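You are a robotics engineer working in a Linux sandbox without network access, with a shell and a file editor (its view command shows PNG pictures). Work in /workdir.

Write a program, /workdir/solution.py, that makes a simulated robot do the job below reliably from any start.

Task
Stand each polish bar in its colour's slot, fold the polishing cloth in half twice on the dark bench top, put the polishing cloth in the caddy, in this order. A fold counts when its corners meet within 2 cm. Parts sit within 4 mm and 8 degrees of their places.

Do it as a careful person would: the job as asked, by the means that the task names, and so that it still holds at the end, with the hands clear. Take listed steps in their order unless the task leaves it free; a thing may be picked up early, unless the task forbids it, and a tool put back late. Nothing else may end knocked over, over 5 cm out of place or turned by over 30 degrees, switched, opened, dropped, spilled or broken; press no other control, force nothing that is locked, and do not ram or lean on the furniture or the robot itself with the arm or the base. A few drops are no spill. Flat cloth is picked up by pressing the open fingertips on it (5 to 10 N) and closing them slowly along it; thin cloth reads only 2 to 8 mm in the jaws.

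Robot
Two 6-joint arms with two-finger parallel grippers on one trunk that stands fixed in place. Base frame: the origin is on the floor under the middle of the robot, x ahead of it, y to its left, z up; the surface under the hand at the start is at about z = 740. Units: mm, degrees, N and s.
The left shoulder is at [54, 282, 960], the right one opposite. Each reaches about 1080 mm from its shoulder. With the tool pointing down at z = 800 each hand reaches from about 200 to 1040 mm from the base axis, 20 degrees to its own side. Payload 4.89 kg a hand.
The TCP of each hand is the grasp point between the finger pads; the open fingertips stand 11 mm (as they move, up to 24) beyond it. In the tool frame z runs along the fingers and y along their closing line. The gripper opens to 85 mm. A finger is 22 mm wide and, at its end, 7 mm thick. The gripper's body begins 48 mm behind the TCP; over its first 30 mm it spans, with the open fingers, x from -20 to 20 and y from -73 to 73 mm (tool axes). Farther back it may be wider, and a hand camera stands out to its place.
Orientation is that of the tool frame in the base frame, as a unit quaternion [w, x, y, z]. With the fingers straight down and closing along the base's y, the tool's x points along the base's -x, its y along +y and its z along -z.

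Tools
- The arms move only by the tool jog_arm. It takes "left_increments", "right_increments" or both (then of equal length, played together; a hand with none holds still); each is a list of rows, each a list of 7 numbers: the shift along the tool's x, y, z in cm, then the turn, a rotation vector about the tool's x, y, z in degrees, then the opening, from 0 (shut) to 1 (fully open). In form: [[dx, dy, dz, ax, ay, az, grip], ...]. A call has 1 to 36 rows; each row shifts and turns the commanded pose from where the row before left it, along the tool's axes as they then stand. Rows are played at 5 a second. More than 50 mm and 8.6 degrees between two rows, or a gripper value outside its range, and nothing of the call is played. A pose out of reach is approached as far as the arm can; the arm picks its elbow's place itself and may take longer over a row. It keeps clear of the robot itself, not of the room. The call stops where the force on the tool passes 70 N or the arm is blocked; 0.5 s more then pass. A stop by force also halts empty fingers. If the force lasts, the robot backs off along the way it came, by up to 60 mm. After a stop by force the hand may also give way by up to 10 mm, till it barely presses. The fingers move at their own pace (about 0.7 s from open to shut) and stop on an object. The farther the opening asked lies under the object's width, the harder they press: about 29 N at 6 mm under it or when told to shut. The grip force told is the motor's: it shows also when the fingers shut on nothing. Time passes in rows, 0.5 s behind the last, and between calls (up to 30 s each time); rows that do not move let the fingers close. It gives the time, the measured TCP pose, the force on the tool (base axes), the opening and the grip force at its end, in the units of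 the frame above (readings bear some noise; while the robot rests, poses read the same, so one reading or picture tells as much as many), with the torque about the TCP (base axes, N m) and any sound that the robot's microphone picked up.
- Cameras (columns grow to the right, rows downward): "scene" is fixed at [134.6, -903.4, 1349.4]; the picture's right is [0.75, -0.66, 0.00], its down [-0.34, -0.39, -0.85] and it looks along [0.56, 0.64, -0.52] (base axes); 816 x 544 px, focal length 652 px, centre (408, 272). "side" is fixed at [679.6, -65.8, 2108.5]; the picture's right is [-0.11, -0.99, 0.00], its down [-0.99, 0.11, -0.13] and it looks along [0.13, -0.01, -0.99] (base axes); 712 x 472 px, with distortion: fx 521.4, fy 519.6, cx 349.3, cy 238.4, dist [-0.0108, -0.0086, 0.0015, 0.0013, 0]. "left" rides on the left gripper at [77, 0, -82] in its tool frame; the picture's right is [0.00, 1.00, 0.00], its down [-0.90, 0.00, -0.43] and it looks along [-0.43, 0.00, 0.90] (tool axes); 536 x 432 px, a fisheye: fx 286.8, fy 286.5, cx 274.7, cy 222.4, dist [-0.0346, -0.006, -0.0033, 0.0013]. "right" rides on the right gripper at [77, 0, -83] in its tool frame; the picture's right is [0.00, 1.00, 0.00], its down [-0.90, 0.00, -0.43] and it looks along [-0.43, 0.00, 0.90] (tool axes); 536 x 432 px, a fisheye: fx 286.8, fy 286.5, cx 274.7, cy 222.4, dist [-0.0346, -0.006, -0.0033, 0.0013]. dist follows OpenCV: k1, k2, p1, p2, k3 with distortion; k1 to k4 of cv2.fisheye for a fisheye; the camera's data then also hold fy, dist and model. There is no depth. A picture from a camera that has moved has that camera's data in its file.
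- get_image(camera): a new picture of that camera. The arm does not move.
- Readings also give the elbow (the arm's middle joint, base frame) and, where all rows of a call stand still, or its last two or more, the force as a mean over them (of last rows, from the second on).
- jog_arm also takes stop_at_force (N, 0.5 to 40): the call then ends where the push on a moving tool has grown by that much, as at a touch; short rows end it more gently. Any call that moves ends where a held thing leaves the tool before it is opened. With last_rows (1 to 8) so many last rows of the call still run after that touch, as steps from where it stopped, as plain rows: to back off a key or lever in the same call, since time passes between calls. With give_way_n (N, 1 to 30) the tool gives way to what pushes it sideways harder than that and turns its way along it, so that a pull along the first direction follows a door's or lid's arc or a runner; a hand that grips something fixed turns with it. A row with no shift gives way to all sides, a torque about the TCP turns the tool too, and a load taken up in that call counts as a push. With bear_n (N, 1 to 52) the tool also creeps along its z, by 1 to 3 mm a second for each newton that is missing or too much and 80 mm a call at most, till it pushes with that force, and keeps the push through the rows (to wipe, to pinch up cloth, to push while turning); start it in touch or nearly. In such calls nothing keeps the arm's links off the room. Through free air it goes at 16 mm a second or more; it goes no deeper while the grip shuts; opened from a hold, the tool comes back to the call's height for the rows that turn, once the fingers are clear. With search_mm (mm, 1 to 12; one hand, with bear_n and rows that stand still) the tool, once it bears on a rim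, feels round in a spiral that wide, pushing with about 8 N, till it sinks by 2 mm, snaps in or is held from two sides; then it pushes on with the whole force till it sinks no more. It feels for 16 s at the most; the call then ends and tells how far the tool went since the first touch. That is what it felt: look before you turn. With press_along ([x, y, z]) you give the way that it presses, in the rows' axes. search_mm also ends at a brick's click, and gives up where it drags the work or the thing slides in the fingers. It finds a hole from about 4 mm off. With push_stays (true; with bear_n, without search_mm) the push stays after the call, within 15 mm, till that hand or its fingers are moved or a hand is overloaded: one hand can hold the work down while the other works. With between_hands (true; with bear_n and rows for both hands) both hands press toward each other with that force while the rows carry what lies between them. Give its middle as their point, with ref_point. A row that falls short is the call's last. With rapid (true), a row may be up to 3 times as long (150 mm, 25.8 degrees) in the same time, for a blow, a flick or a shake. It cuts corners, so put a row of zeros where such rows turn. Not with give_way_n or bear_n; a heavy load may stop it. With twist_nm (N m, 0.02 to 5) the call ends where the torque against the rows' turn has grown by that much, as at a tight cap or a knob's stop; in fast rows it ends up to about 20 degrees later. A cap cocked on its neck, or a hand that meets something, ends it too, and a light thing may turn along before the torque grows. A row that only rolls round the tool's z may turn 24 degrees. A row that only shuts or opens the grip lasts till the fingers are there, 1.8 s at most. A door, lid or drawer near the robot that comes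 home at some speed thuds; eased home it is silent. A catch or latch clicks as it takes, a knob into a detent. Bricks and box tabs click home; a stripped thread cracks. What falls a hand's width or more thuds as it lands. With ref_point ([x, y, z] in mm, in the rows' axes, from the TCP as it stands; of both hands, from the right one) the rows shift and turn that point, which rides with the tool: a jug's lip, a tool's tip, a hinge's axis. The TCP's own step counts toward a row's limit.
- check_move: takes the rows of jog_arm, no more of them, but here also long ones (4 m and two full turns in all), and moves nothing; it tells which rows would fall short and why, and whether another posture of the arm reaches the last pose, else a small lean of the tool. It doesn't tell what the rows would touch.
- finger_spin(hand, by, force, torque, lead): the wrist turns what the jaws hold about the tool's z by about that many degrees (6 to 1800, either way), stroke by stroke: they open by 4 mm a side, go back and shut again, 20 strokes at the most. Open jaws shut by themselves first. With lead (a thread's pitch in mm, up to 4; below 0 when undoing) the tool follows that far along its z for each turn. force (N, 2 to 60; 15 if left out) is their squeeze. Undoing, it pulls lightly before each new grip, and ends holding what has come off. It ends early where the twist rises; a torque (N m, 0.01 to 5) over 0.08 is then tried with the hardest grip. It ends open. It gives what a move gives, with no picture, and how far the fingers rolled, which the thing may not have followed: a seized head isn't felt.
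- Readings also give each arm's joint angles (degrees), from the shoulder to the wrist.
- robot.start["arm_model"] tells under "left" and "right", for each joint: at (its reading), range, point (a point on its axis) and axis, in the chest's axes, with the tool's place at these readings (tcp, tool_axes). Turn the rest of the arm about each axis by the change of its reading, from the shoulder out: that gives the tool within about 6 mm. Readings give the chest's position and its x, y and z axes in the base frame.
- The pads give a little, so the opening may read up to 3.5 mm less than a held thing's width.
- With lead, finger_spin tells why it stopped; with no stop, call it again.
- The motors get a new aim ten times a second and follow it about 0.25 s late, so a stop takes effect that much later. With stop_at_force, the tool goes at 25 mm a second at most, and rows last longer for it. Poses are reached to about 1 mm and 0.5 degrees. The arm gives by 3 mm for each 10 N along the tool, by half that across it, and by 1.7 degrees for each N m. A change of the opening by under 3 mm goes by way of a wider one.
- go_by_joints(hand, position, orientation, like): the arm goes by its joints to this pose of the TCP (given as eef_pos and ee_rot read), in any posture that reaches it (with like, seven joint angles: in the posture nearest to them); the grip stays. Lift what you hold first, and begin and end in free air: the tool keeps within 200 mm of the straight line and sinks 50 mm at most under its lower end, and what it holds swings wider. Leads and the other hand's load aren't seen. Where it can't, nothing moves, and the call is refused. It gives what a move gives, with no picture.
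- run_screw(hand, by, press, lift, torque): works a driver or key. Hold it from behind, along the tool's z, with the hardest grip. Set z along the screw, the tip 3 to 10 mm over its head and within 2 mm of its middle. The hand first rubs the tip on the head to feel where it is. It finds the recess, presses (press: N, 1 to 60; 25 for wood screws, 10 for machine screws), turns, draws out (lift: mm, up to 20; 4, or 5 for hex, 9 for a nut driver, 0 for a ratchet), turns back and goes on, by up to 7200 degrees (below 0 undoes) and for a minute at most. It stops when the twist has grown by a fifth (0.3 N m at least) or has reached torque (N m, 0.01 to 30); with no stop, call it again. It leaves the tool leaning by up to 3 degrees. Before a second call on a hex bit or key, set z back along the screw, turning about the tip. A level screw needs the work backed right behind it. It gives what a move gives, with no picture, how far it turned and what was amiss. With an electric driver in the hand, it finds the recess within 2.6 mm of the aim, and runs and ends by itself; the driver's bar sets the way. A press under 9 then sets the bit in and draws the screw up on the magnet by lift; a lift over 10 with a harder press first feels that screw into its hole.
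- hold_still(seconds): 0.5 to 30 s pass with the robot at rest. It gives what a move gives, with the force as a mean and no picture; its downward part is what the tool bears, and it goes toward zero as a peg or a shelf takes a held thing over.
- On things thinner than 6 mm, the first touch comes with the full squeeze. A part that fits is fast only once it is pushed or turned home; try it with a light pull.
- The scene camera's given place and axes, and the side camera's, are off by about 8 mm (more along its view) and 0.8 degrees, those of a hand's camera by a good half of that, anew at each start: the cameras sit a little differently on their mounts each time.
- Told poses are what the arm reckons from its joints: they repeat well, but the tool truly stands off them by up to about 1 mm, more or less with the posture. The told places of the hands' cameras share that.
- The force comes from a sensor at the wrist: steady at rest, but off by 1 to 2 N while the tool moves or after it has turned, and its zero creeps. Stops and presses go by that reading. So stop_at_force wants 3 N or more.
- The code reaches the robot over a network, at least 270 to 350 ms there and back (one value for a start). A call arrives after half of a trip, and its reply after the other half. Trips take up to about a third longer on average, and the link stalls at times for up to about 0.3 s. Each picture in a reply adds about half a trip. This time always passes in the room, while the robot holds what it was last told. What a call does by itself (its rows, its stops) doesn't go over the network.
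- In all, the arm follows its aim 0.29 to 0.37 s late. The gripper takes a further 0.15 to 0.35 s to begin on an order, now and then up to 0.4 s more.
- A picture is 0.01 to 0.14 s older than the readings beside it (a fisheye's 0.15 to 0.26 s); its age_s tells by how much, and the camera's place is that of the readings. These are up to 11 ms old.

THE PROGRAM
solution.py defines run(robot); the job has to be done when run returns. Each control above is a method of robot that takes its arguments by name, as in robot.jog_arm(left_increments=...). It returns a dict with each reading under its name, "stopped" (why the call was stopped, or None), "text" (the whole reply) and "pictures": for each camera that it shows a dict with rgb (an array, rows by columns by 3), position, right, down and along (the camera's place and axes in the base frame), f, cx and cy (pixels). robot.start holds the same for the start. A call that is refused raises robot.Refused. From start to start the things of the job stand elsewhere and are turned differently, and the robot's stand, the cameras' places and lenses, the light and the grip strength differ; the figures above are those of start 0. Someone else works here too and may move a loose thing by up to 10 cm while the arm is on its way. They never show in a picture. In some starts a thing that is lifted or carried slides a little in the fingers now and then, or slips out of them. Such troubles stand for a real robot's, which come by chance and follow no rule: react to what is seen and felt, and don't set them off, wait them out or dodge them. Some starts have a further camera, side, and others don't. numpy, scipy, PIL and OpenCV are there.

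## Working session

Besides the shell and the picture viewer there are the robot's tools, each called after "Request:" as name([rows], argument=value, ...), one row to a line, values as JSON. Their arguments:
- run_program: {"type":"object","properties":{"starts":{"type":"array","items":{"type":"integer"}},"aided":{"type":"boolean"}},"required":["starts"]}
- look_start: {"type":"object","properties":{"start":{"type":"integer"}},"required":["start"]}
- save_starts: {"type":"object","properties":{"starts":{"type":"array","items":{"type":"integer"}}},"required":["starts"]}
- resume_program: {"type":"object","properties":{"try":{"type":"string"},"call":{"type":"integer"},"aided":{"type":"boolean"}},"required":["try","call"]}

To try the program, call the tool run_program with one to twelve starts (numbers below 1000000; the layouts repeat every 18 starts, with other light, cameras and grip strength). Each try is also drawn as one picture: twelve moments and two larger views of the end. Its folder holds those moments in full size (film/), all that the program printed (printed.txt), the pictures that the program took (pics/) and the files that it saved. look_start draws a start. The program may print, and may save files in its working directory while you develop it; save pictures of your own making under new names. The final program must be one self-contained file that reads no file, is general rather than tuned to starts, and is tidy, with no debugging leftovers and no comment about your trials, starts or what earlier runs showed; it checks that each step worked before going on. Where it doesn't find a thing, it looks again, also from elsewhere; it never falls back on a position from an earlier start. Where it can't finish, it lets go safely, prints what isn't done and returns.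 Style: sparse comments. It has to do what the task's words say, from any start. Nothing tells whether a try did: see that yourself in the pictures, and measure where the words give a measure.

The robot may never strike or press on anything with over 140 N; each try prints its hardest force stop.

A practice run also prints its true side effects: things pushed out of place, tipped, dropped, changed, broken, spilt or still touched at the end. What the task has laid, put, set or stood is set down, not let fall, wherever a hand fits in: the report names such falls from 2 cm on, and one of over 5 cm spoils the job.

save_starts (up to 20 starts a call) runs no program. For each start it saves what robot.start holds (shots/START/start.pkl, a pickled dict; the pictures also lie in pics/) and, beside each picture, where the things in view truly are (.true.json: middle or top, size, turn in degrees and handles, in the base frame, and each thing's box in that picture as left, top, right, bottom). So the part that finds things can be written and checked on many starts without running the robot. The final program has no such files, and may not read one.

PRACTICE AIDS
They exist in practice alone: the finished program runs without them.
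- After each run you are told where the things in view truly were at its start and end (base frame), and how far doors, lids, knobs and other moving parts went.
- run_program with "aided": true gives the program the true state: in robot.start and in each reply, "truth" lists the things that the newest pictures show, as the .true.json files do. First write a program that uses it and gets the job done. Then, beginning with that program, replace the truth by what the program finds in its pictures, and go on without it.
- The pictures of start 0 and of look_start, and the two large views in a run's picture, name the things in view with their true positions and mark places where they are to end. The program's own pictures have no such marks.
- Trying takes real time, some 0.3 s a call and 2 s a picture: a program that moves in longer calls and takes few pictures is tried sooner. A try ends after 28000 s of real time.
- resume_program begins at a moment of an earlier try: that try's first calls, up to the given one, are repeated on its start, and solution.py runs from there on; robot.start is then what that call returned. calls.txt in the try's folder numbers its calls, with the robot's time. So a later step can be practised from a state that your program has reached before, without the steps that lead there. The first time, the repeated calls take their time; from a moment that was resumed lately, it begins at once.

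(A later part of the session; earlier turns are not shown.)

```bash
cd /workdir; cat src/f_cloth.py; cat dev/m5.py; cat dev/harness.py
```

```text
# ---------------------------------------------------------------- handling the cloth

CLOTH = 310.0


def holding(hand, point, yaw, lean=0.0, opening=0.0):
    """The pose with the fingertips at this point, tilted away from the shoulder as far as the reach needs."""
    for tilt in range(0, 56, 3):
        axes = turn(-tilt * heading(bearing(point - SHOULDER[hand]) + 90)) @ tool(yaw, lean)
        p = pose(point - tip_length(opening) * axes[:, 2], *angles_of(axes, yaw))
        if reach_margin(hand, p) > 3:
            break
    return p


def fingertips(arms, hand):
    return arms.pose[hand][:3] + tip_length(arms.width(hand)) * arms.axes(hand)[:, 2]


def look_at_cloth(bench, near, spread=170, height=1040):
    arms, views = bench.arms, []
    for back in (-10, 130):
        x = np.clip(near[0] + 70 - back, 600, 900 - back)
        arms.travel({hand: np.append(holding(hand, np.array([x, near[1] + spread * SIDE[hand], height]), 0), 85) for hand in HANDS}, 1000)
        views += [arms.look(hand) for hand in HANDS]
    return Shape(views, near, bench.things())


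def find_room(bench, views):
    """The middle of the nearest stretch of bench that has room for the spread cloth."""
    plan = Plan((480, -700), (1300, 700), 10)
    points, votes, seen = plan.points(BENCH), 0, 0.5
    for view in views:
        light = view.tones[..., 2]
        top = (view.likeness("bench") > 0.3) & (light < 0.22) & (light > -0.6) | (view.likeness("cloth") > 0.7)
        pixels = view.project(points)
        votes, seen = votes + view.sample(top * view.clear, pixels), seen + view.sees(pixels)
    free = cv2.morphologyEx(np.uint8(ndimage.median_filter(votes / seen, 3) > 0.45), cv2.MORPH_CLOSE, np.ones((9, 9), np.uint8))
    lack = 1 - ndimage.uniform_filter(free * (bench.caddy.gap(points) > 45.0) * 1.0, (39, 37), mode="constant")
    cost = 20000 * lack + plan.xy[..., 0] + np.abs(plan.xy[..., 1] - 40) / 3
    return plan.xy[np.unravel_index(cost.argmin(), plan.shape)]


class Pinch:
    """The inner finger stands at the point and the outer one closes on it along the bearing."""

    def __init__(self, hand, point, closing, flip, lean, opening):
        self.hand, self.point, self.opening = hand, np.array(point[:2], float), opening
        self.closing, self.yaw, self.lean = closing, wrap(closing + flip), lean

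    def pose(self, lift=0.0, width=None):
        width = self.opening if width is None else width
        axes = tool(self.yaw, self.lean)
        low = np.sign(self.lean) * axes[:, 0] * min(abs(self.lean) / 2, 8)
        point = at(self.point - low[:2], BENCH + 1 + 11 * abs(axes[2, 0]) + lift) - width / 2 * heading(self.closing)
        return pose(point - tip_length(width) * axes[:, 2], self.yaw, self.lean)


def plan_pinch(bench, hand, edge, inward, flap, turned=0.0, swerves=(0, 20, -20, 40, -40)):
    """The easiest pinch of so much cloth from a point of its edge, for a hand that must then turn by so much."""
    options = []
    for swerve, flip, lean in itertools.product(swerves, (90, -90), (0, 10, 16, 22, 28, 35, -10, -16, -22, -28, -35, -42)):
        pinch = Pinch(hand, edge + flap * heading(inward)[:2], inward + swerve, flip, lean, flap + 18)
        pinch.last_yaw = pinch.yaw + turned - swerve
        if max(abs(pinch.yaw), abs(pinch.last_yaw)) < 160 and reaches(hand, pinch.pose(), pinch.pose(0, 0), pinch.pose(70)):
            if clearance(pinch.pose(12), pinch.opening, bench.things()) > 10:
                pinch.cost = abs(swerve) / 2 + abs(lean) / 2 + abs(pinch.yaw) / 20 + max(abs(pinch.last_yaw) - 90, 0) + abs(pinch.last_yaw) / 20
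                options.append(pinch)
    return min(options, key=lambda pinch: pinch.cost, default=None)


HAND_BALLS = np.array([(0, 0, 0, 30), (0, 42, -50, 34), (0, -42, -50, 34), (77, 0, -82, 36), (0, 0, -110, 52), (0, 0, -170, 55), (0, 0, -240, 65)])


def hand_gap(p, q):
    a, b = (r[:3] + HAND_BALLS[:, :3] @ tool(*r[3:6]).T for r in (p, q))
    return (np.linalg.norm(a[:, None] - b, axis=-1) - HAND_BALLS[:, 3] - HAND_BALLS[:, 3:]).min()


def pinch_cloth(arms, pinches, lift=30.0):
    """Presses the open fingers on the cloth, shuts them along it and lifts a little; returns whether all hold."""
    arms.travel({p.hand: np.append(p.pose(50), p.opening) for p in pinches}, 840 if all(dist(arms.pose[p.hand][:2], p.point) < 60 for p in pinches) else TRAVEL_Z)
    arms.move({p.hand: [p.pose(12)] for p in pinches}, step=25)
    rest = {p.hand: arms.force(p.hand)[2] for p in pinches}
    arms.move({p.hand: [p.pose(-3)] for p in pinches}, step=5)
    lack = {hand: 8 - (arms.force(hand)[2] - rest[hand]) for hand in rest}
    sink = {p.hand: -3 - np.clip(0.35 * lack[p.hand], -10, 3) for p in pinches}
    note('press', lack)
    shares = np.linspace(1, 0, 9)
    arms.move({p.hand: [np.append(p.pose(sink[p.hand] + 2.4, s * p.opening), s * p.opening) for s in shares] for p in pinches})
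    arms.move({p.hand: [shifted(arms.pose[p.hand], lift * UP)] for p in pinches}, step=12)
    return all(holds_cloth(arms, p.hand) for p in pinches)


def holds_cloth(arms, hand):
    return arms.width(hand) > 0.7


def let_go(arms, hands, opening=56, lift=70):
    arms.move({hand: [np.append(shifted(arms.pose[hand], 3 * UP), opening)] for hand in hands}, least=5)
    arms.move({hand: [shifted(arms.pose[hand], lift * UP)] for hand in hands}, step=20)


def lay_from_one(bench, pinch):
    """Hangs the cloth from one point and draws it out on the bench."""
    arms, hand, yaw = bench.arms, pinch.hand, pinch.last_yaw
    x, y = bench.middle[0] + 10, bench.middle[1] - 170
    arms.go(hand, holding(hand, at(pinch.point, 900), pinch.yaw), holding(hand, at(pinch.point / 2 + (x / 2, y / 2 + 100), 1180), yaw),
            holding(hand, np.array([x, y, 1180]), yaw), step=30)
    arms.go(hand, *(holding(hand, np.array([x, y + 480 * t, 1180 - 430 * t]), yaw) for t in np.linspace(0.2, 1, 5)), step=25)
    note('lay', arms.width(hand))
    let_go(arms, [hand])
    return np.array([x, y + 280])


def lay_from_two(bench, pinches):
    """Stretches the cloth between the hands, lets it hang and draws it over the bench's edge onto the top."""
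    arms = bench.arms
    span = pinches[0].point - pinches[1].point
    middle, width, line = (pinches[0].point + pinches[1].point) / 2, np.linalg.norm(span) - 6, bearing(span)
    taken = {p.hand: np.clip(p.yaw + 90 - line, -150, 150) for p in pinches}
    last = {p.hand: p.last_yaw for p in pinches}

    def both(centre, z, width, share=1.0, yaws=last):
        return {p.hand: holding(p.hand, at(centre, z) + SIDE[p.hand] * width / 2 * heading(line + share * (90 - line)),
                                p.yaw + share * (yaws[p.hand] - p.yaw)) for p in pinches}

    def follow(*steps, **options):
        return arms.move({hand: [step[hand] for step in steps] for hand in HANDS}, **options)

    above, front = bench.middle - (100, 0), bench.middle - (185, 0)
    follow(both(middle, 880, width, 0), both((middle + above) / 2, 1080, width, 0.5, taken), both(above, 1100, width, 1, taken), step=28)
    follow(both(above, 1100, max(width + 30, 325), 1, taken), step=2.5, stop_at_force=4)
    width = dist(*(fingertips(arms, hand) for hand in HANDS)) - 12
    note('stretched', width + 12, 'gap', hand_gap(*both(above, 1100, width).values()))
    length = 275 if width > 275 else 305
    follow(both(above, 1100, width), both(front - (45, 0), 1100, width), both(front - (45, 0), BENCH + length - 45, width), step=24)
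    follow(both(front + (40, 0), BENCH + length - 75, width), *(both(front + (40 + length * t, 0), BENCH + 10 + (length - 85) * (1 - t), width) for t in (0.33, 0.67, 1)), step=22)
    note('lay', *[fingertips(arms, h) for h in HANDS], *[arms.pose[h][3:] for h in HANDS]); dbg(arms, HANDS)
    let_go(arms, HANDS)
    return bench.middle


def pair_pinches(bench, tips):
    """Pinches for a left and a right tip, with the turns that the hands make till the cloth is laid."""
    line, pinches = bearing(tips[0].point - tips[1].point), []
    for hand, tip in zip(HANDS, tips):
        inward = wrap(tip.inward + 90 - line)
        last = (45 if abs(inward) < 90 else -135) * SIDE[hand]
        pinches.append(plan_pinch(bench, hand, tip.point, tip.inward, 26 if tip.height > 5 else 31, 90 - line + wrap(last - inward)))
    if all(pinches) and min(hand_gap(*(p.pose(lift, width) for p in pinches)) for lift, width in ((0, None), (0, 0))) > 12:
        return pinches
    return None


def fold(bench, pinches, goals, floor, roll=0.0, sweep=0.0):
    """Carries the pinched edge over in an arc and lets it go at the goals."""
    arms, paths = bench.arms, {}
    for p, goal in zip(pinches, goals):
        run, paths[p.hand] = goal - p.point, []
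        for t, rise in ((0.12, 0.15), (0.3, 0.3), (0.5, 0.38), (0.7, 0.29), (0.88, 0.13), (1, 0)):
            point = at(p.point + t * run, BENCH + floor + rise * np.linalg.norm(run))
            paths[p.hand].append(holding(p.hand, point, p.yaw + min(1.4 * t, 1) * (p.last_yaw - p.yaw)))
    arms.move(paths, step=16)
    dbg(arms, list(paths))
    arms.move({p.hand: [np.append(shifted(arms.pose[p.hand], 2 * UP), 50)] for p in pinches}, least=5)
    if sweep:
        arms.move({p.hand: [shifted(arms.pose[p.hand], at(sweep * unit(goal - p.point), -3))] for p, goal in zip(pinches, goals)}, step=10)
    arms.move({p.hand: [shifted(arms.pose[p.hand], 70 * UP)] for p in pinches}, step=20)
def pair(bench, shape, k):
    options = []
    for left, right in itertools.permutations(shape.tips, 2):
        span = left.point - right.point
        length, line = np.linalg.norm(span), bearing(span)
        a, b = true_k(left, 30), true_k(right, 30)
        if a is None or b is None or (a - b) % 2 == 0 or not 150 < length < 360 or abs(line - 90) > 75: continue
        off = dist(TC()[a, :2], left.point) + dist(TC()[b, :2], right.point)
        options.append((off + left.flaw + right.flaw + (START % 2) * (left.point[0] + right.point[0]) / 100, left, right))
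    for cost, left, right in sorted(options, key=lambda option: option[0]):
        pinches = pair_pinches(bench, (left, right))
        if pinches:
            note('pair', cost, left.point, right.point, left.height, right.height, *[(round(p.yaw), round(p.last_yaw), p.lean) for p in pinches])
            return pinches
def single(bench, shape):
    for tip, hand in sorted(itertools.product(shape.tips, HANDS), key=lambda o: o[0].flaw + 5 * (o[1] == "right") + 8 * (true_k(o[0]) is None)):
        pinch = plan_pinch(bench, hand, tip.point, tip.inward, 26 if tip.height > 5 else 31, wrap(-90 - tip.inward))
        if pinch: return [pinch]
def flat(shape, k):
    B = shape.box(); C = TC()
    return TRUTH['polishing cloth']['lies_open'] > 0.94 and all(min(dist(c[:2], b) for b in B) < 12 + 2 * k for c in C)
def order(B):
    B = B[np.argsort(B[:, 0])]
    return [B[:2][np.argsort(-B[:2, 1])], B[2:][np.argsort(-B[2:, 1])]]
def main(robot):
    arms, bench = do_bars(robot)
    near = np.array(TRUTH['polishing cloth']['centre'][:2])
    for k in range(7):
        shape = look_at_cloth(bench, near); draw_shape(shape, str(k)); note('TRUE', TC())
        if k == 0:
            bench.middle = find_room(bench, bench.views + [s.view for s in shape.silhouettes]); note('ROOM', bench.middle)
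            save_state(bench)
        if flat(shape, k): break
        if k == 6: return
        pinches = (pair(bench, shape, k) if k else None) or single(bench, shape)
        near = shape.centre
        ok = pinch_cloth(arms, pinches); dbg(arms, [p.hand for p in pinches])
        if not ok:
            let_go(arms, [p.hand for p in pinches]); continue
        near = lay_from_two(bench, pinches) if len(pinches) == 2 else lay_from_one(bench, pinches[0])
    note('FLAT', robot.n)
    folds(bench, robot)
def folds(bench, robot):
    arms = bench.arms
    N, F = order(TC()); pinches, goals = [], []
    for i, hand in enumerate(HANDS):
        inward = bearing(unit(N[i] - F[i]) + unit(F[1 - i] - F[i])); landing = bearing(unit(F[i] - N[i]) + unit(N[1 - i] - N[i]))
        flap = 26 if F[i][2] > 745 else 31
        pinches.append(plan_pinch(bench, hand, F[i][:2], inward, flap, -90 * SIDE[hand]))
        goals.append(N[i][:2] + (flap - 3) * heading(landing)[:2])
    note('fold1', N, F, *[(round(p.yaw), round(p.last_yaw), p.lean) for p in pinches])
    ok = pinch_cloth(arms, pinches, 15); dbg(arms, HANDS)
    fold(bench, pinches, goals, 12)
    shape = look_at_cloth(bench, (N[0] + N[1])[:2] / 2 + (75, 0), 130, 980); draw_shape(shape, 'f1'); note('FOLD1', robot.n, TC(), gaps())
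    N, F = order(shape.box())
    share, flap, sweep = [(0.5, 34, 0), (0.3, 34, 0), (0.5, 34, 45), (0.3, 28, 45)][START // 2 % 4]
    a, b = (N[i] + share * (F[i] - N[i]) for i in (0, 1))
    p = plan_pinch(bench, 'left', a, bearing(b - a), flap)
    note('fold2', share, flap, sweep)
    ok = pinch_cloth(arms, [p], 20); dbg(arms, ['left'])
    fold(bench, [p], [b + (flap - 3) * unit(a - b)], 16, sweep=sweep)
    shape = look_at_cloth(bench, (a + 3 * b) / 4, 120, 980); draw_shape(shape, 'f2'); note('FOLD2', robot.n, TC(), gaps())
    N, F = order(shape.box())
    a, b = (N[0] + F[0]) / 2, (N[1] + F[1]) / 2
    p = plan_pinch(bench, 'right', a, bearing(b - a), 42, wrap(-90 - bearing(b - a)))
    ok = pinch_cloth(arms, [p], 20); dbg(arms, ['right'])
    tray = bench.caddy.world([TRAY_X, 0, 0]); H = lambda xy, z: holding('right', at(xy, z), p.last_yaw)
    end = tray[:2] + (0, dist(a, b) / 2 - 40); start = tray[:2] - (0, 80)
    arms.go('right', H(p.point - (0, 60), 860), H(p.point - (0, 100), 960), H(start, 960), step=22); dbg(arms, ['right'])
    arms.go('right', H(start, 885), H(start + (0, 25), 860), H(end, 764), step=12); dbg(arms, ['right'])
    let_go(arms, ['right'], 50, 120); arms.look('right'); note('CADDY', robot.n, TC(), gaps())


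# ---- dev harness
import os, pickle, time, traceback
_log = open('log.txt', 'a')
START = int(''.join(ch for ch in os.getcwd().split('start')[-1].split('_')[0] if ch.isdigit()) or 0)
TRUTH = {}
VIEWS = []
def _fmt(x):
    if isinstance(x, Box):
        t = TRUTH.get('caddy' if x.name == 'wood' else x.name + ' polish bar')
        s = f"{x.name}{x.centre.round(1).tolist()} yaw{x.yaw:.1f} q{x.quality:.2f}"
        if t: s += f" E{(x.centre - t['centre']).round(1).tolist()},{wrap(x.yaw - t['yaw'] - 90, 180):.1f},tilt{t.get('tilt')}"
        return s
    if isinstance(x, np.ndarray): return str(x.round(1).tolist())
    if isinstance(x, float): return f'{x:.2f}'
    return str(x)
def note(*a):
    print('   #', *map(_fmt, a), file=_log, flush=True)
class Spy:
    def __init__(s, robot):
        s.r = robot; s.start = robot.start; s.Refused = robot.Refused; s.n = 0; s.t0 = time.time(); s.take(robot.start)
    def take(s, r):
        for t in r.get('truth', []) or []:
            if 'centre' in t: TRUTH[t['name']] = t
    def jog_arm(s, **k):
        r = s.r.jog_arm(**k); s.n += 1; s.take(r)
        o = {a: b for a, b in k.items() if 'incr' not in a}
        for h in HANDS:
            if h + '_increments' in k:
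                print(f"[{s.n}] t={r['time']:.0f}/{time.time()-s.t0:.0f} {h[0]} n={len(k[h+'_increments'])} p={r[h+'_eef_pos']} F={r[h+'_wrist_force']} w={r[h+'_gripper_width']} gf={r[h+'_gripper_force']}".replace(', ', ','), o or '', (r['stopped'] or '')[:70], file=_log, flush=True)
        return r
    def get_image(s, **k):
        r = s.r.get_image(**k); s.n += 1; s.take(r)
        c = [(np.array(x['own_corners']).astype(int).tolist(), x['lies_open'], x['top_z']) for x in r.get('truth', []) or [] if 'cloth' in x['name']]
        print(f'[{s.n}] look', k['camera'], str(c).replace(', ', ','), file=_log, flush=True)
        s.shot = r
        return r
    def __getattr__(s, k): return getattr(s.r, k)
_look = Arms.look
def _spy_look(self, hand):
    v = _look(self, hand)
    with open('views.pkl', 'ab') as f:
        pickle.dump(dict(n=self.robot.n, hand=hand, picture=self.robot.shot['pictures'][hand], tcp=v.tcp, axes=v.axes, width=v.width, error=self.errors[hand].copy(), truth=self.robot.shot.get('truth')), f)
    return v
Arms.look = _spy_look
def run(robot):
    try:
        main(Spy(robot))
    except Exception:
        note(traceback.format_exc()); print(traceback.format_exc()[-300:])
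def shape_image(shape, c, title):
    pts = shape.plan.points(BENCH + 1)
    S = shape.silhouettes
    w = [s.seen / (1 + (np.linalg.norm(shape.plan.xy - s.view.position[:2], axis=-1) / 60) ** 6) for s in S]
    best = np.argmax([x.mean() if 0 else x[tuple(np.round(shape.plan.cell(shape.centre)).astype(int)[::-1])] for x in w])
    im = np.zeros((*shape.plan.shape, 3), np.uint8)
    for k in [*range(len(S)), best]:
        x = S[k].view.sample(S[k].view.rgb, S[k].view.project(pts))[..., ::-1]; im[S[k].seen] = x[S[k].seen]
    P = lambda xy: tuple(np.round(shape.plan.cell(xy)).astype(int).tolist())
    cv2.polylines(im, [np.round(shape.plan.cell(shape.outline)).astype(np.int32)], True, (0, 0, 255), 1)
    H, W = im.shape[:2]; F = lambda p: (W - 1 - p[0], H - 1 - p[1])
    im = im[::-1, ::-1].copy()
    for t in shape.tips:
        cv2.circle(im, F(P(t.point)), 3, (255, 0, 255), -1); cv2.putText(im, f'{t.flaw:.1f}', F(P(t.point - 22 * heading(t.inward)[:2] + (0, 15))), 0, .45, (255, 255, 255), 1)
    if c:
        for k, q in enumerate(c['own_corners']):
            cv2.circle(im, F(P(q)), 5, (0, 255, 0), 1); cv2.putText(im, f'{k}:{q[2]-740:.0f}', F(P(np.array(q[:2]) + (-16, 0))), 0, .45, (0, 130, 0), 1)
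    x, y = F(P(shape.centre)); im = cv2.getRectSubPix(im, (330, 330), (float(x), float(y)))
    cv2.putText(im, f"{title} A{shape.area / 1000:.0f} L{shape.length():.0f}", (3, 14), 0, .5, (255, 255, 255), 1)
    return im
def draw_shape(shape, name):
    c = TRUTH.get('polishing cloth')
    cv2.imwrite(f'shape_{name}.png', shape_image(shape, c, f's{START} {name}'))
    note('shape', name, shape.area / 1000, shape.length(), c and c['lies_open'], *[f'{t.point.round().astype(int).tolist()}h{t.height:.0f}f{t.flaw:.1f}' for t in shape.tips[:5]])
def do_bars(robot):
    arms = Arms(robot); bench = Bench(arms)
    bench.find_all()
    for name in COLOURS:
        note('=====', name)
        note(name, place_bar(bench, name))
    front = TRUTH['polishing cloth'] and (600 if bench.caddy.centre[0] < 870 else 650)
    bench.middle = np.array([front + 215, max(0, bench.caddy.corners()[:, 1].max() + 200)])
    note('BARS DONE', robot.n, bench.middle)
    save_state(bench)
    return arms, bench
def save_state(bench):
    pickle.dump(dict(errors=bench.arms.errors, middle=bench.middle, caddy=(bench.caddy.centre, bench.caddy.yaw), slots=bench.slots), open('state.pkl', 'wb'))
def resume(robot, d):
    arms = Arms(robot); bench = Bench(arms)
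    S = pickle.load(open('/workdir/runs/' + d + '/state.pkl', 'rb'))
    arms.errors.update(S['errors']); bench.middle = S['middle']; bench.caddy = make_caddy(*S['caddy']); bench.slots = S['slots']
    bench.bars = {n: make_bar(n, bench.slot(n), bench.caddy.axes) for n in COLOURS}
    return arms, bench
def TC(): return np.array(TRUTH['polishing cloth']['own_corners'], float)
def held(arms, hand, k):
    arms.look(hand)
    note('corner', k, 'in tool', (TC()[k] - arms.pose[hand][:3]) @ arms.axes(hand), 'w', arms.width(hand))
def dbg(arms, hands):
    for h in hands:
        arms.look(h); L = (TC() - arms.pose[h][:3]) @ arms.axes(h); k = np.linalg.norm(L - (0, 0, 20), axis=1).argsort()
        note('INTOOL', h, k[0], L[k[0]], k[1], L[k[1]], 'w', arms.width(h))
def true_k(tip, tol=9):
    e = np.linalg.norm(TC()[:, :2] - tip.point, axis=1)
    return int(e.argmin()) if e.min() < tol else None
def gaps():
    C = TC(); return ' '.join(f'{i}{j}:{dist(C[i], C[j]):.0f}' for i, j in itertools.combinations(range(4), 2))
```

```bash
cd /workdir; cat src/d_bars.py
```

```text
# ---------------------------------------------------------------- the bench and what is on it

SURVEY = ((720, 470, 1050, 0, 0), (720, 170, 1050, 0, 0), (800, 230, 930, 75, 0), (800, 330, 930, -75, 0),
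          (760, 300, 900, 0, 30), (740, 300, 1000, 0, -15))
LEANS = (0, 8, 14, 18, 22, 26)


class Bench:
    def __init__(self, arms):
        self.arms, self.caddy, self.slots, self.bars, self.views = arms, None, {}, {}, []

    def things(self, but=None):
        return [self.caddy] + [bar for name, bar in self.bars.items() if name != but]

    def slot(self, name, lift=0.0):
        return self.caddy.world([SLOT_X, self.slots[name], CADDY_FLOOR + (BAR[2] - CADDY[2]) / 2 + lift])

    def survey(self, stations=SURVEY, offset=(0, 0, 0)):
        self.views = []
        for x, y, z, yaw, lean in stations:
            goals = {hand: np.append(shifted(pose((x, y - 620 * (hand == "right"), z), yaw, lean), offset), 85) for hand in HANDS}
            self.arms.travel(goals)
            self.views += [self.arms.look(hand) for hand in HANDS]

    def find_all(self):
        for offset in ((0, 0, 0), (-40, 60, 40), (20, -60, 20)):
            self.survey(offset=offset)
            self.caddy = find_caddy(self.views)
            if self.caddy:
                break
        else:
            raise Failure("the caddy was not found")
        for name in COLOURS:
            self.bars.update({name: bar for bar in find_bar(self.views, name, self.things())[:1]})
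        fit_boxes(self.views, self.things(), errors=self.arms.errors, stages=((12, True),) + ROUGH)
        for name in list(self.bars):
            self.bars[name] = refit_bar(self.views, self.bars[name], self.things(name))
        fit_boxes(self.views, self.things(), errors=self.arms.errors, stages=FINE)
        self.slots = slot_colours(self.views, self.caddy)

    def bare(self, points):
        """Whether the survey showed bare bench top at all of these points."""
        return agreement(self.views, "bench", points[..., None, :]).min(-1) > 0.35


def hand_points(opening):
    """Points on the fingers, the gripper's body and the camera, in the tool frame."""
    w, tip = opening / 2, tip_length(opening)
    finger = np.vstack([box_points((-11, 0, 11), (w, w + 7), (tip,)), box_points((-11, 0, 11), (w + 13,), (tip - 10, tip - 25)),
                        box_points((-16, 16), (w + 26,), (-25,)), box_points((-20, 20), (35, 73), (-48,))])
    return np.vstack([finger, finger * [1, -1, 1], box_points((55, 77, 99), (-22, 0, 22), (-65, -100))])


def clearance(p, opening, things):
    points = p[:3] + hand_points(opening) @ tool(*p[3:6]).T
    gaps = [points[:, 2].min() - BENCH + 4]
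    for thing in things:
        gap = thing.gap(points)
        if thing.name == "wood":
            inside = TRAY / 2 - np.abs(thing.local(points)[:, :2] - (TRAY_X, 0))
            gap = np.maximum(gap, np.minimum(inside.min(1), points[:, 2] - BENCH - CADDY_FLOOR + 4))
        gaps.append(gap.min())
    return min(gaps)


def stands(bar):
    return abs(bar.axes[2, 2]) > 0.9


class Grasp:
    """A way to hold a bar: across its side of the given size, with the tool at this yaw and lean."""

    def __init__(self, hand, bar, side, yaw, lean, depth):
        self.hand, self.side, self.depth, self.size, self.opening = hand, side, depth, BAR[side], BAR[side] + 16
        along, tip = tool(yaw, lean)[:, 2], tip_length(self.size)
        if stands(bar):
            point = bar.centre + UP * (BAR[2] - depth) / 2 - along * (tip + depth / 2 / along[2])
        else:
            low = bar.corners()[:, 2].min() + 4 + 11 * abs(np.sin(np.radians(lean)))
            point = at(bar.centre - 6 * np.sign(lean) * heading(yaw), low) - along * tip
        self.pose = pose(point, yaw, lean)
        self.hover = shifted(self.pose, (0, 0, 60 if stands(bar) else 90))
        self.hold(bar, self.pose)

    def hold(self, bar, p):
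        axes = tool(*p[3:])
        self.offset, self.axes = (bar.centre - p[:3]) @ axes, axes.T @ bar.axes

    def bar_at(self, name, p):
        axes = tool(*p[3:])
        bar = make_bar(name, p[:3] + axes @ self.offset, axes @ self.axes)
        bar.frame = axes
        return bar

    def upright_at(self, centre, yaw):
        """The tool pose that stands the held bar there, with the jaws' faces along that yaw."""
        long = self.axes[:, 2]
        leans = [wrap(np.degrees(np.arctan2(-s * long[0], -s * long[2]))) for s in (1, -1)]
        lean = min(leans, key=abs)
        return pose(centre - tool(yaw, lean) @ self.offset, yaw, lean)


def cloth_beside(bench, bar, side):
    """How much cloth stands where the fingers would take this side of the bar, from 0 to 1."""
    spots = box_points((-13, -6, 0, 6, 13), [s * (BAR[side] / 2 + k) for s in (-1, 1) for k in (3, 7, 12)], [BAR[2] / 2 - 19])
    return within_cloth(bench.views, bar.world(spots[:, [1 - side, side, 2]]), bench.things()).mean() if stands(bar) else 0


def grasps(bench, bar):
    """All grasps within reach and with room for the hand, the easiest first."""
    options = []
    for side in (side for side in (1, 0) if abs(bar.axes[2, side]) < 0.5):
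        cloth = cloth_beside(bench, bar, side)
        for hand, flip, lean in itertools.product(HANDS, (90, -90), LEANS if stands(bar) else (25, 38, -52, -65)):
            yaw = wrap(bearing(bar.axes[:, side]) + flip)
            grasp = Grasp(hand, bar, side, yaw, lean, 9 if cloth > 0.15 else 15)
            if reaches(hand, grasp.pose, grasp.hover):
                room = clearance(grasp.pose, grasp.opening, bench.things(bar.name))
                twist = abs(yaw - bearing(bar.centre - SHOULDER[hand]))
                grasp.risk = 6 * max(8 - room, 0) + 200 * max(cloth - 0.15, 0)
                grasp.cost = grasp.risk + twist / 10 + abs(lean) / 3 + abs(bar.centre[1] - SHOULDER[hand][1]) / 50
                options += [grasp] * bool(room > 0)
    return sorted(options, key=lambda grasp: grasp.cost)


def slot_yaw(bench, name, grasp):
    """The yaw at which this grasp takes the bar into its slot, or None."""
    for yaw in sorted((wrap(bench.caddy.yaw + flip) for flip in (0, 180)), key=abs):
        if grasp.side == 1 and reaches(grasp.hand, *(grasp.upright_at(bench.slot(name, lift), yaw) for lift in (0, 82))):
            return yaw
    return None


def direct_grasp(bench, bar):
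    options = grasps(bench, bar) if stands(bar) else []
    safe = (grasp for grasp in options if grasp.risk < options[0].risk + 20)
    return next((grasp for grasp in safe if slot_yaw(bench, bar.name, grasp) is not None), None)


def stopover(bench, bar, grasp):
    """A pose that stands the held bar on bare bench, where a hand can take it on to its slot."""
    things = bench.things(bar.name)
    spots = Plan((660, -560), (920, 420), 30).points(BENCH).reshape(-1, 3)
    spots = spots[bench.bare(spots[:, None] + box_points((-35, 0, 35), (-35, 0, 35), [0]))]
    room = np.min([thing.gap(spots + 20 * UP) for thing in things], 0)
    cost = np.linalg.norm(spots - bar.centre, axis=1) + 8 * np.maximum(80 - room, 0) + 2 * np.maximum(spots[:, 0] - 760, 0)
    for spot in spots[np.argsort(cost)][:150]:
        for yaw in sorted((0, 45, -45, 90, -90), key=lambda a: abs(a - grasp.pose[3])):
            goal = grasp.upright_at(spot + UP * BAR[2] / 2, yaw)
            if reaches(grasp.hand, goal, shifted(goal, (0, 0, 90))) and clearance(goal, grasp.opening, things) > 12:
                if direct_grasp(bench, grasp.bar_at(bar.name, goal)):
                    return goal
    return None


def plan_bar(bench, name):
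    """A grasp, and a stopover if that grasp cannot take the bar to its slot."""
    bar = bench.bars[name]
    grasp = direct_grasp(bench, bar)
    if grasp:
        return grasp, None
    for grasp in grasps(bench, bar)[:6]:
        goal = stopover(bench, bar, grasp)
        if goal is not None:
            return grasp, goal
    return None, None


# ---------------------------------------------------------------- the bars

GOOD_FIT = 0.5


def look_for_bar(bench, name, views, near=None):
    """Fits the bar anew from these views, standing or lying; returns whether it was found."""
    others = bench.things(name)
    for rests in (RESTS[:1], RESTS[1:]):
        fits = [refit_bar(views, bar, others, (0, 90)) for bar in find_bar(views, name, others, near, rests)[:3]]
        best = max(fits, key=lambda bar: bar.quality, default=None)
        if best and best.quality > GOOD_FIT + 0.1:
            bench.bars[name] = best
            return True
    return False


def search_bar(bench, name, hand=None):
    """Looks round the place where the bar was last, then over the whole bench."""
    arms, last = bench.arms, bench.bars.pop(name, None)
    if last and hand:
        views = []
        for side in (-1, 1):
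            azimuth = bearing(last.centre - SHOULDER[hand]) + 30 * side
            goal = pose(at(last.centre - 90 * heading(azimuth), 960), azimuth, 5)
            arms.travel({hand: np.append(arms.route(hand, goal)[1], 85)})
            views.append(arms.look(hand))
        if look_for_bar(bench, name, views, last.centre):
            return True
    for offset in ((0, 0, 0), (40, -70, 0)):
        bench.survey(offset=offset)
        if look_for_bar(bench, name, bench.views):
            return True
    return False


def holds_bar(arms, grasp):
    return abs(arms.width(grasp.hand) - grasp.size + 1) < 4


def pick_bar(bench, name):
    """Returns the grasp and the stopover, if any, once the bar is held and lifted."""
    arms = bench.arms
    grasp, goal = plan_bar(bench, name)
    if grasp is None:
        return None, None
    hand, bar = grasp.hand, bench.bars[name]
    arms.travel({hand: np.append(grasp.hover, 70)})
    fit = refit_bar([arms.look(hand)], bar, bench.things(name), (0, 25, -25))
    note('refit', fit, bar)
    if fit.quality < GOOD_FIT:
        search_bar(bench, name, hand)
        return None, None
    bench.bars[name] = fit
    yaw = grasp.pose[3] + wrap(bearing(fit.axes[:, grasp.side]) + 90 - grasp.pose[3], 180)
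    grasp = Grasp(hand, fit, grasp.side, yaw, grasp.pose[4], grasp.depth)
    if dist(fit.centre, bar.centre) > 12 or reach_margin(hand, grasp.pose) < -5:
        return None, None
    arms.go(hand, np.append(grasp.hover, grasp.opening), shifted(grasp.pose, (0, 0, 26 if stands(fit) else 44)), step=25)
    if not arms.go(hand, grasp.pose, step=5, stop_at_force=8):
        arms.grip(hand, 0)
        if holds_bar(arms, grasp):
            arms.go(hand, shifted(arms.pose[hand], (0, 0, 12)), grasp.hover, step=20)
            return grasp, goal
        arms.grip(hand, grasp.opening)
    arms.go(hand, grasp.hover)
    search_bar(bench, name, hand)
    return None, None


def check_hold(bench, name, grasp):
    """Measures how the bar sits in the fingers; returns the view, or None if the bar is gone."""
    arms, hand = bench.arms, grasp.hand
    if not holds_bar(arms, grasp):
        return None
    view = arms.look(hand)
    fits = []
    for span, swing in ((3, 0), (20, 24)):
        fit = grasp.bar_at(name, arms.pose[hand])
        snap(view, fit, (), [(x, 0, z, 0, a, 0) for x in np.linspace(-span, span, min(2 * span + 1, 21))
                             for z in range(-2, 15) for a in range(-swing, swing + 1, 3)])
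        fit_boxes([view], [fit], stages=FINE, freedom=np.array([2, 1, 2, 0, swing / 12, 0]))
        note('hold', fit, ((fit.centre - grasp.bar_at(name, arms.pose[hand]).centre) @ arms.axes(hand)).round(1))
        fits.append(fit)
    bar = fits[fits[1].quality > fits[0].quality + 0.2]
    if bar.quality > GOOD_FIT:
        grasp.hold(bar, arms.pose[hand])
    return view


def release_bar(arms, grasp, gap):
    arms.grip(grasp.hand, grasp.size + gap)
    arms.go(grasp.hand, shifted(arms.pose[grasp.hand], (0, 0, 25)), step=10)
    arms.go(grasp.hand, arms.route(grasp.hand, arms.pose[grasp.hand])[0])


def stand_bar(bench, name, grasp, goal):
    arms, hand = bench.arms, grasp.hand
    centre = grasp.bar_at(name, goal).centre
    arms.travel({hand: shifted(goal, (0, 0, 45))}, height=TRAVEL_Z + 15, step=32)
    if check_hold(bench, name, grasp) is None:
        return False
    goal = grasp.upright_at(centre, goal[3])
    arms.go(hand, shifted(goal, (0, 0, 45)), shifted(goal, (0, 0, 10)), step=20)
    arms.go(hand, shifted(goal, (0, 0, -4)), step=5, stop_at_force=5)
    held = holds_bar(arms, grasp)
    bench.bars[name] = grasp.bar_at(name, goal)
    release_bar(arms, grasp, 16)
    return held


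def track_caddy(bench, view, held):
    """Refines the caddy's place from a close view; returns whether it is still about there."""
    fit, others = make_caddy(bench.caddy.centre, bench.caddy.yaw), [*bench.bars.values(), held]
    snap(view, fit, others, [(x, y, 0, 0, 0, a) for x in range(-6, 7, 2) for y in range(-6, 7, 2) for a in (-1.5, 0, 1.5)])
    fit_boxes([view], [fit], others, stages=FINE)
    note('caddy', fit, bench.caddy)
    if fit.quality > GOOD_FIT:
        bench.caddy = fit
    return fit.quality > GOOD_FIT


def tipped(p, pivot, degrees):
    """The pose swung about its closing line through the pivot."""
    swing = turn(-degrees * heading(p[3] + 90))
    return pose(pivot + swing @ (p[:3] - pivot), p[3], p[4] + degrees)


def slot_bar(bench, name, grasp):
    """Takes the held bar into its slot as far as the fingers fit; after a miss, with one edge first."""
    arms, hand = bench.arms, grasp.hand
    yaw, depth = slot_yaw(bench, name, grasp), CADDY[2] - CADDY_FLOOR
    bench.bars.pop(name)
    crowded = any(dist(bar.centre, bench.slot(name)) < 50 for bar in bench.bars.values())

    def above(lift, ahead=0.0, aside=0.0):
        angle = yaw + wrap(bench.caddy.yaw - yaw, 180)
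        return grasp.upright_at(bench.slot(name, lift) + ahead * heading(angle) + aside * heading(angle + 90), angle)

    arms.travel({hand: above(depth + 52)}, height=TRAVEL_Z + 10, step=32)
    for tilt, aside in ((0, 0), (14, 0), (14, 1.5), (14, -1.5), (0, 0), (14, 3), (14, -3)):
        view = check_hold(bench, name, grasp)
        if view is None:
            return
        track_caddy(bench, view, grasp.bar_at(name, arms.pose[hand]))
        entered = above(depth - 6, -tilt / 10, aside)
        edge = bench.slot(name, depth - BAR[2] / 2) - SLOT[0] / 2 * heading(entered[3])
        entry = shifted(tipped(entered, edge, tilt), tilt / 2 * heading(entered[3]))
        fingertips = above(0)[:3] + tip_length(grasp.size) * tool(*above(0)[3:])[:, 2]
        lift = max(bench.slot(name, BAR[2] / 2)[2] - 2 - fingertips[2], 0) if crowded else -3
        arms.go(hand, shifted(entry, 45 * UP), shifted(entry, 16 * UP), step=20)
        righting = [tipped(entered, edge, angle) for angle in range(tilt, -1, -7)]
        arms.go(hand, shifted(entry, 12 * UP), entry, *righting, above(lift, 0, aside), step=5, spin=3, stop_at_force=6)
        short = arms.pose[hand][2] - above(0)[2]
        note('short', short, lift)
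        if short < depth - 11 and holds_bar(arms, grasp):
            return release_bar(arms, grasp, 4.5)
        arms.go(hand, shifted(arms.pose[hand], 25 * UP), above(depth + 30), step=15)
    raise Failure("the " + name + " bar would not go into its slot")


def in_slot(bench, name, view):
    bar = make_bar(name, bench.slot(name), bench.caddy.axes)
    snap(view, bar, bench.things(name), [(x, y, z, 0, 0, 0) for x in (-2, 0, 2) for y in (-2, 0, 2) for z in range(0, 30, 2)])
    fit_boxes([view], [bar], bench.things(name), stages=FINE, freedom=np.array([2, 2, 2, 0, 0, 0]))
    note('in slot', bar)
    if bar.quality > 0.4 and dist(bar.centre, bench.slot(name)) < 7:
        bench.bars[name] = make_bar(name, bench.slot(name), bench.caddy.axes)
        return True
    return False


def place_bar(bench, name):
    arms = bench.arms
    for _ in range(8):
        if name not in bench.bars and not search_bar(bench, name):
            return False
        if dist(bench.bars[name].centre[:2], bench.slot(name)[:2]) < 6:
            return True
        grasp, goal = pick_bar(bench, name)
        if grasp is None or (goal is not None and stand_bar(bench, name, grasp, goal)):
            continue
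        if goal is None:
            slot_bar(bench, name, grasp)
            if in_slot(bench, name, arms.look(grasp.hand)):
                return True
        bench.bars[name] = grasp.bar_at(name, arms.pose[grasp.hand])
        search_bar(bench, name, grasp.hand)
    return False
```

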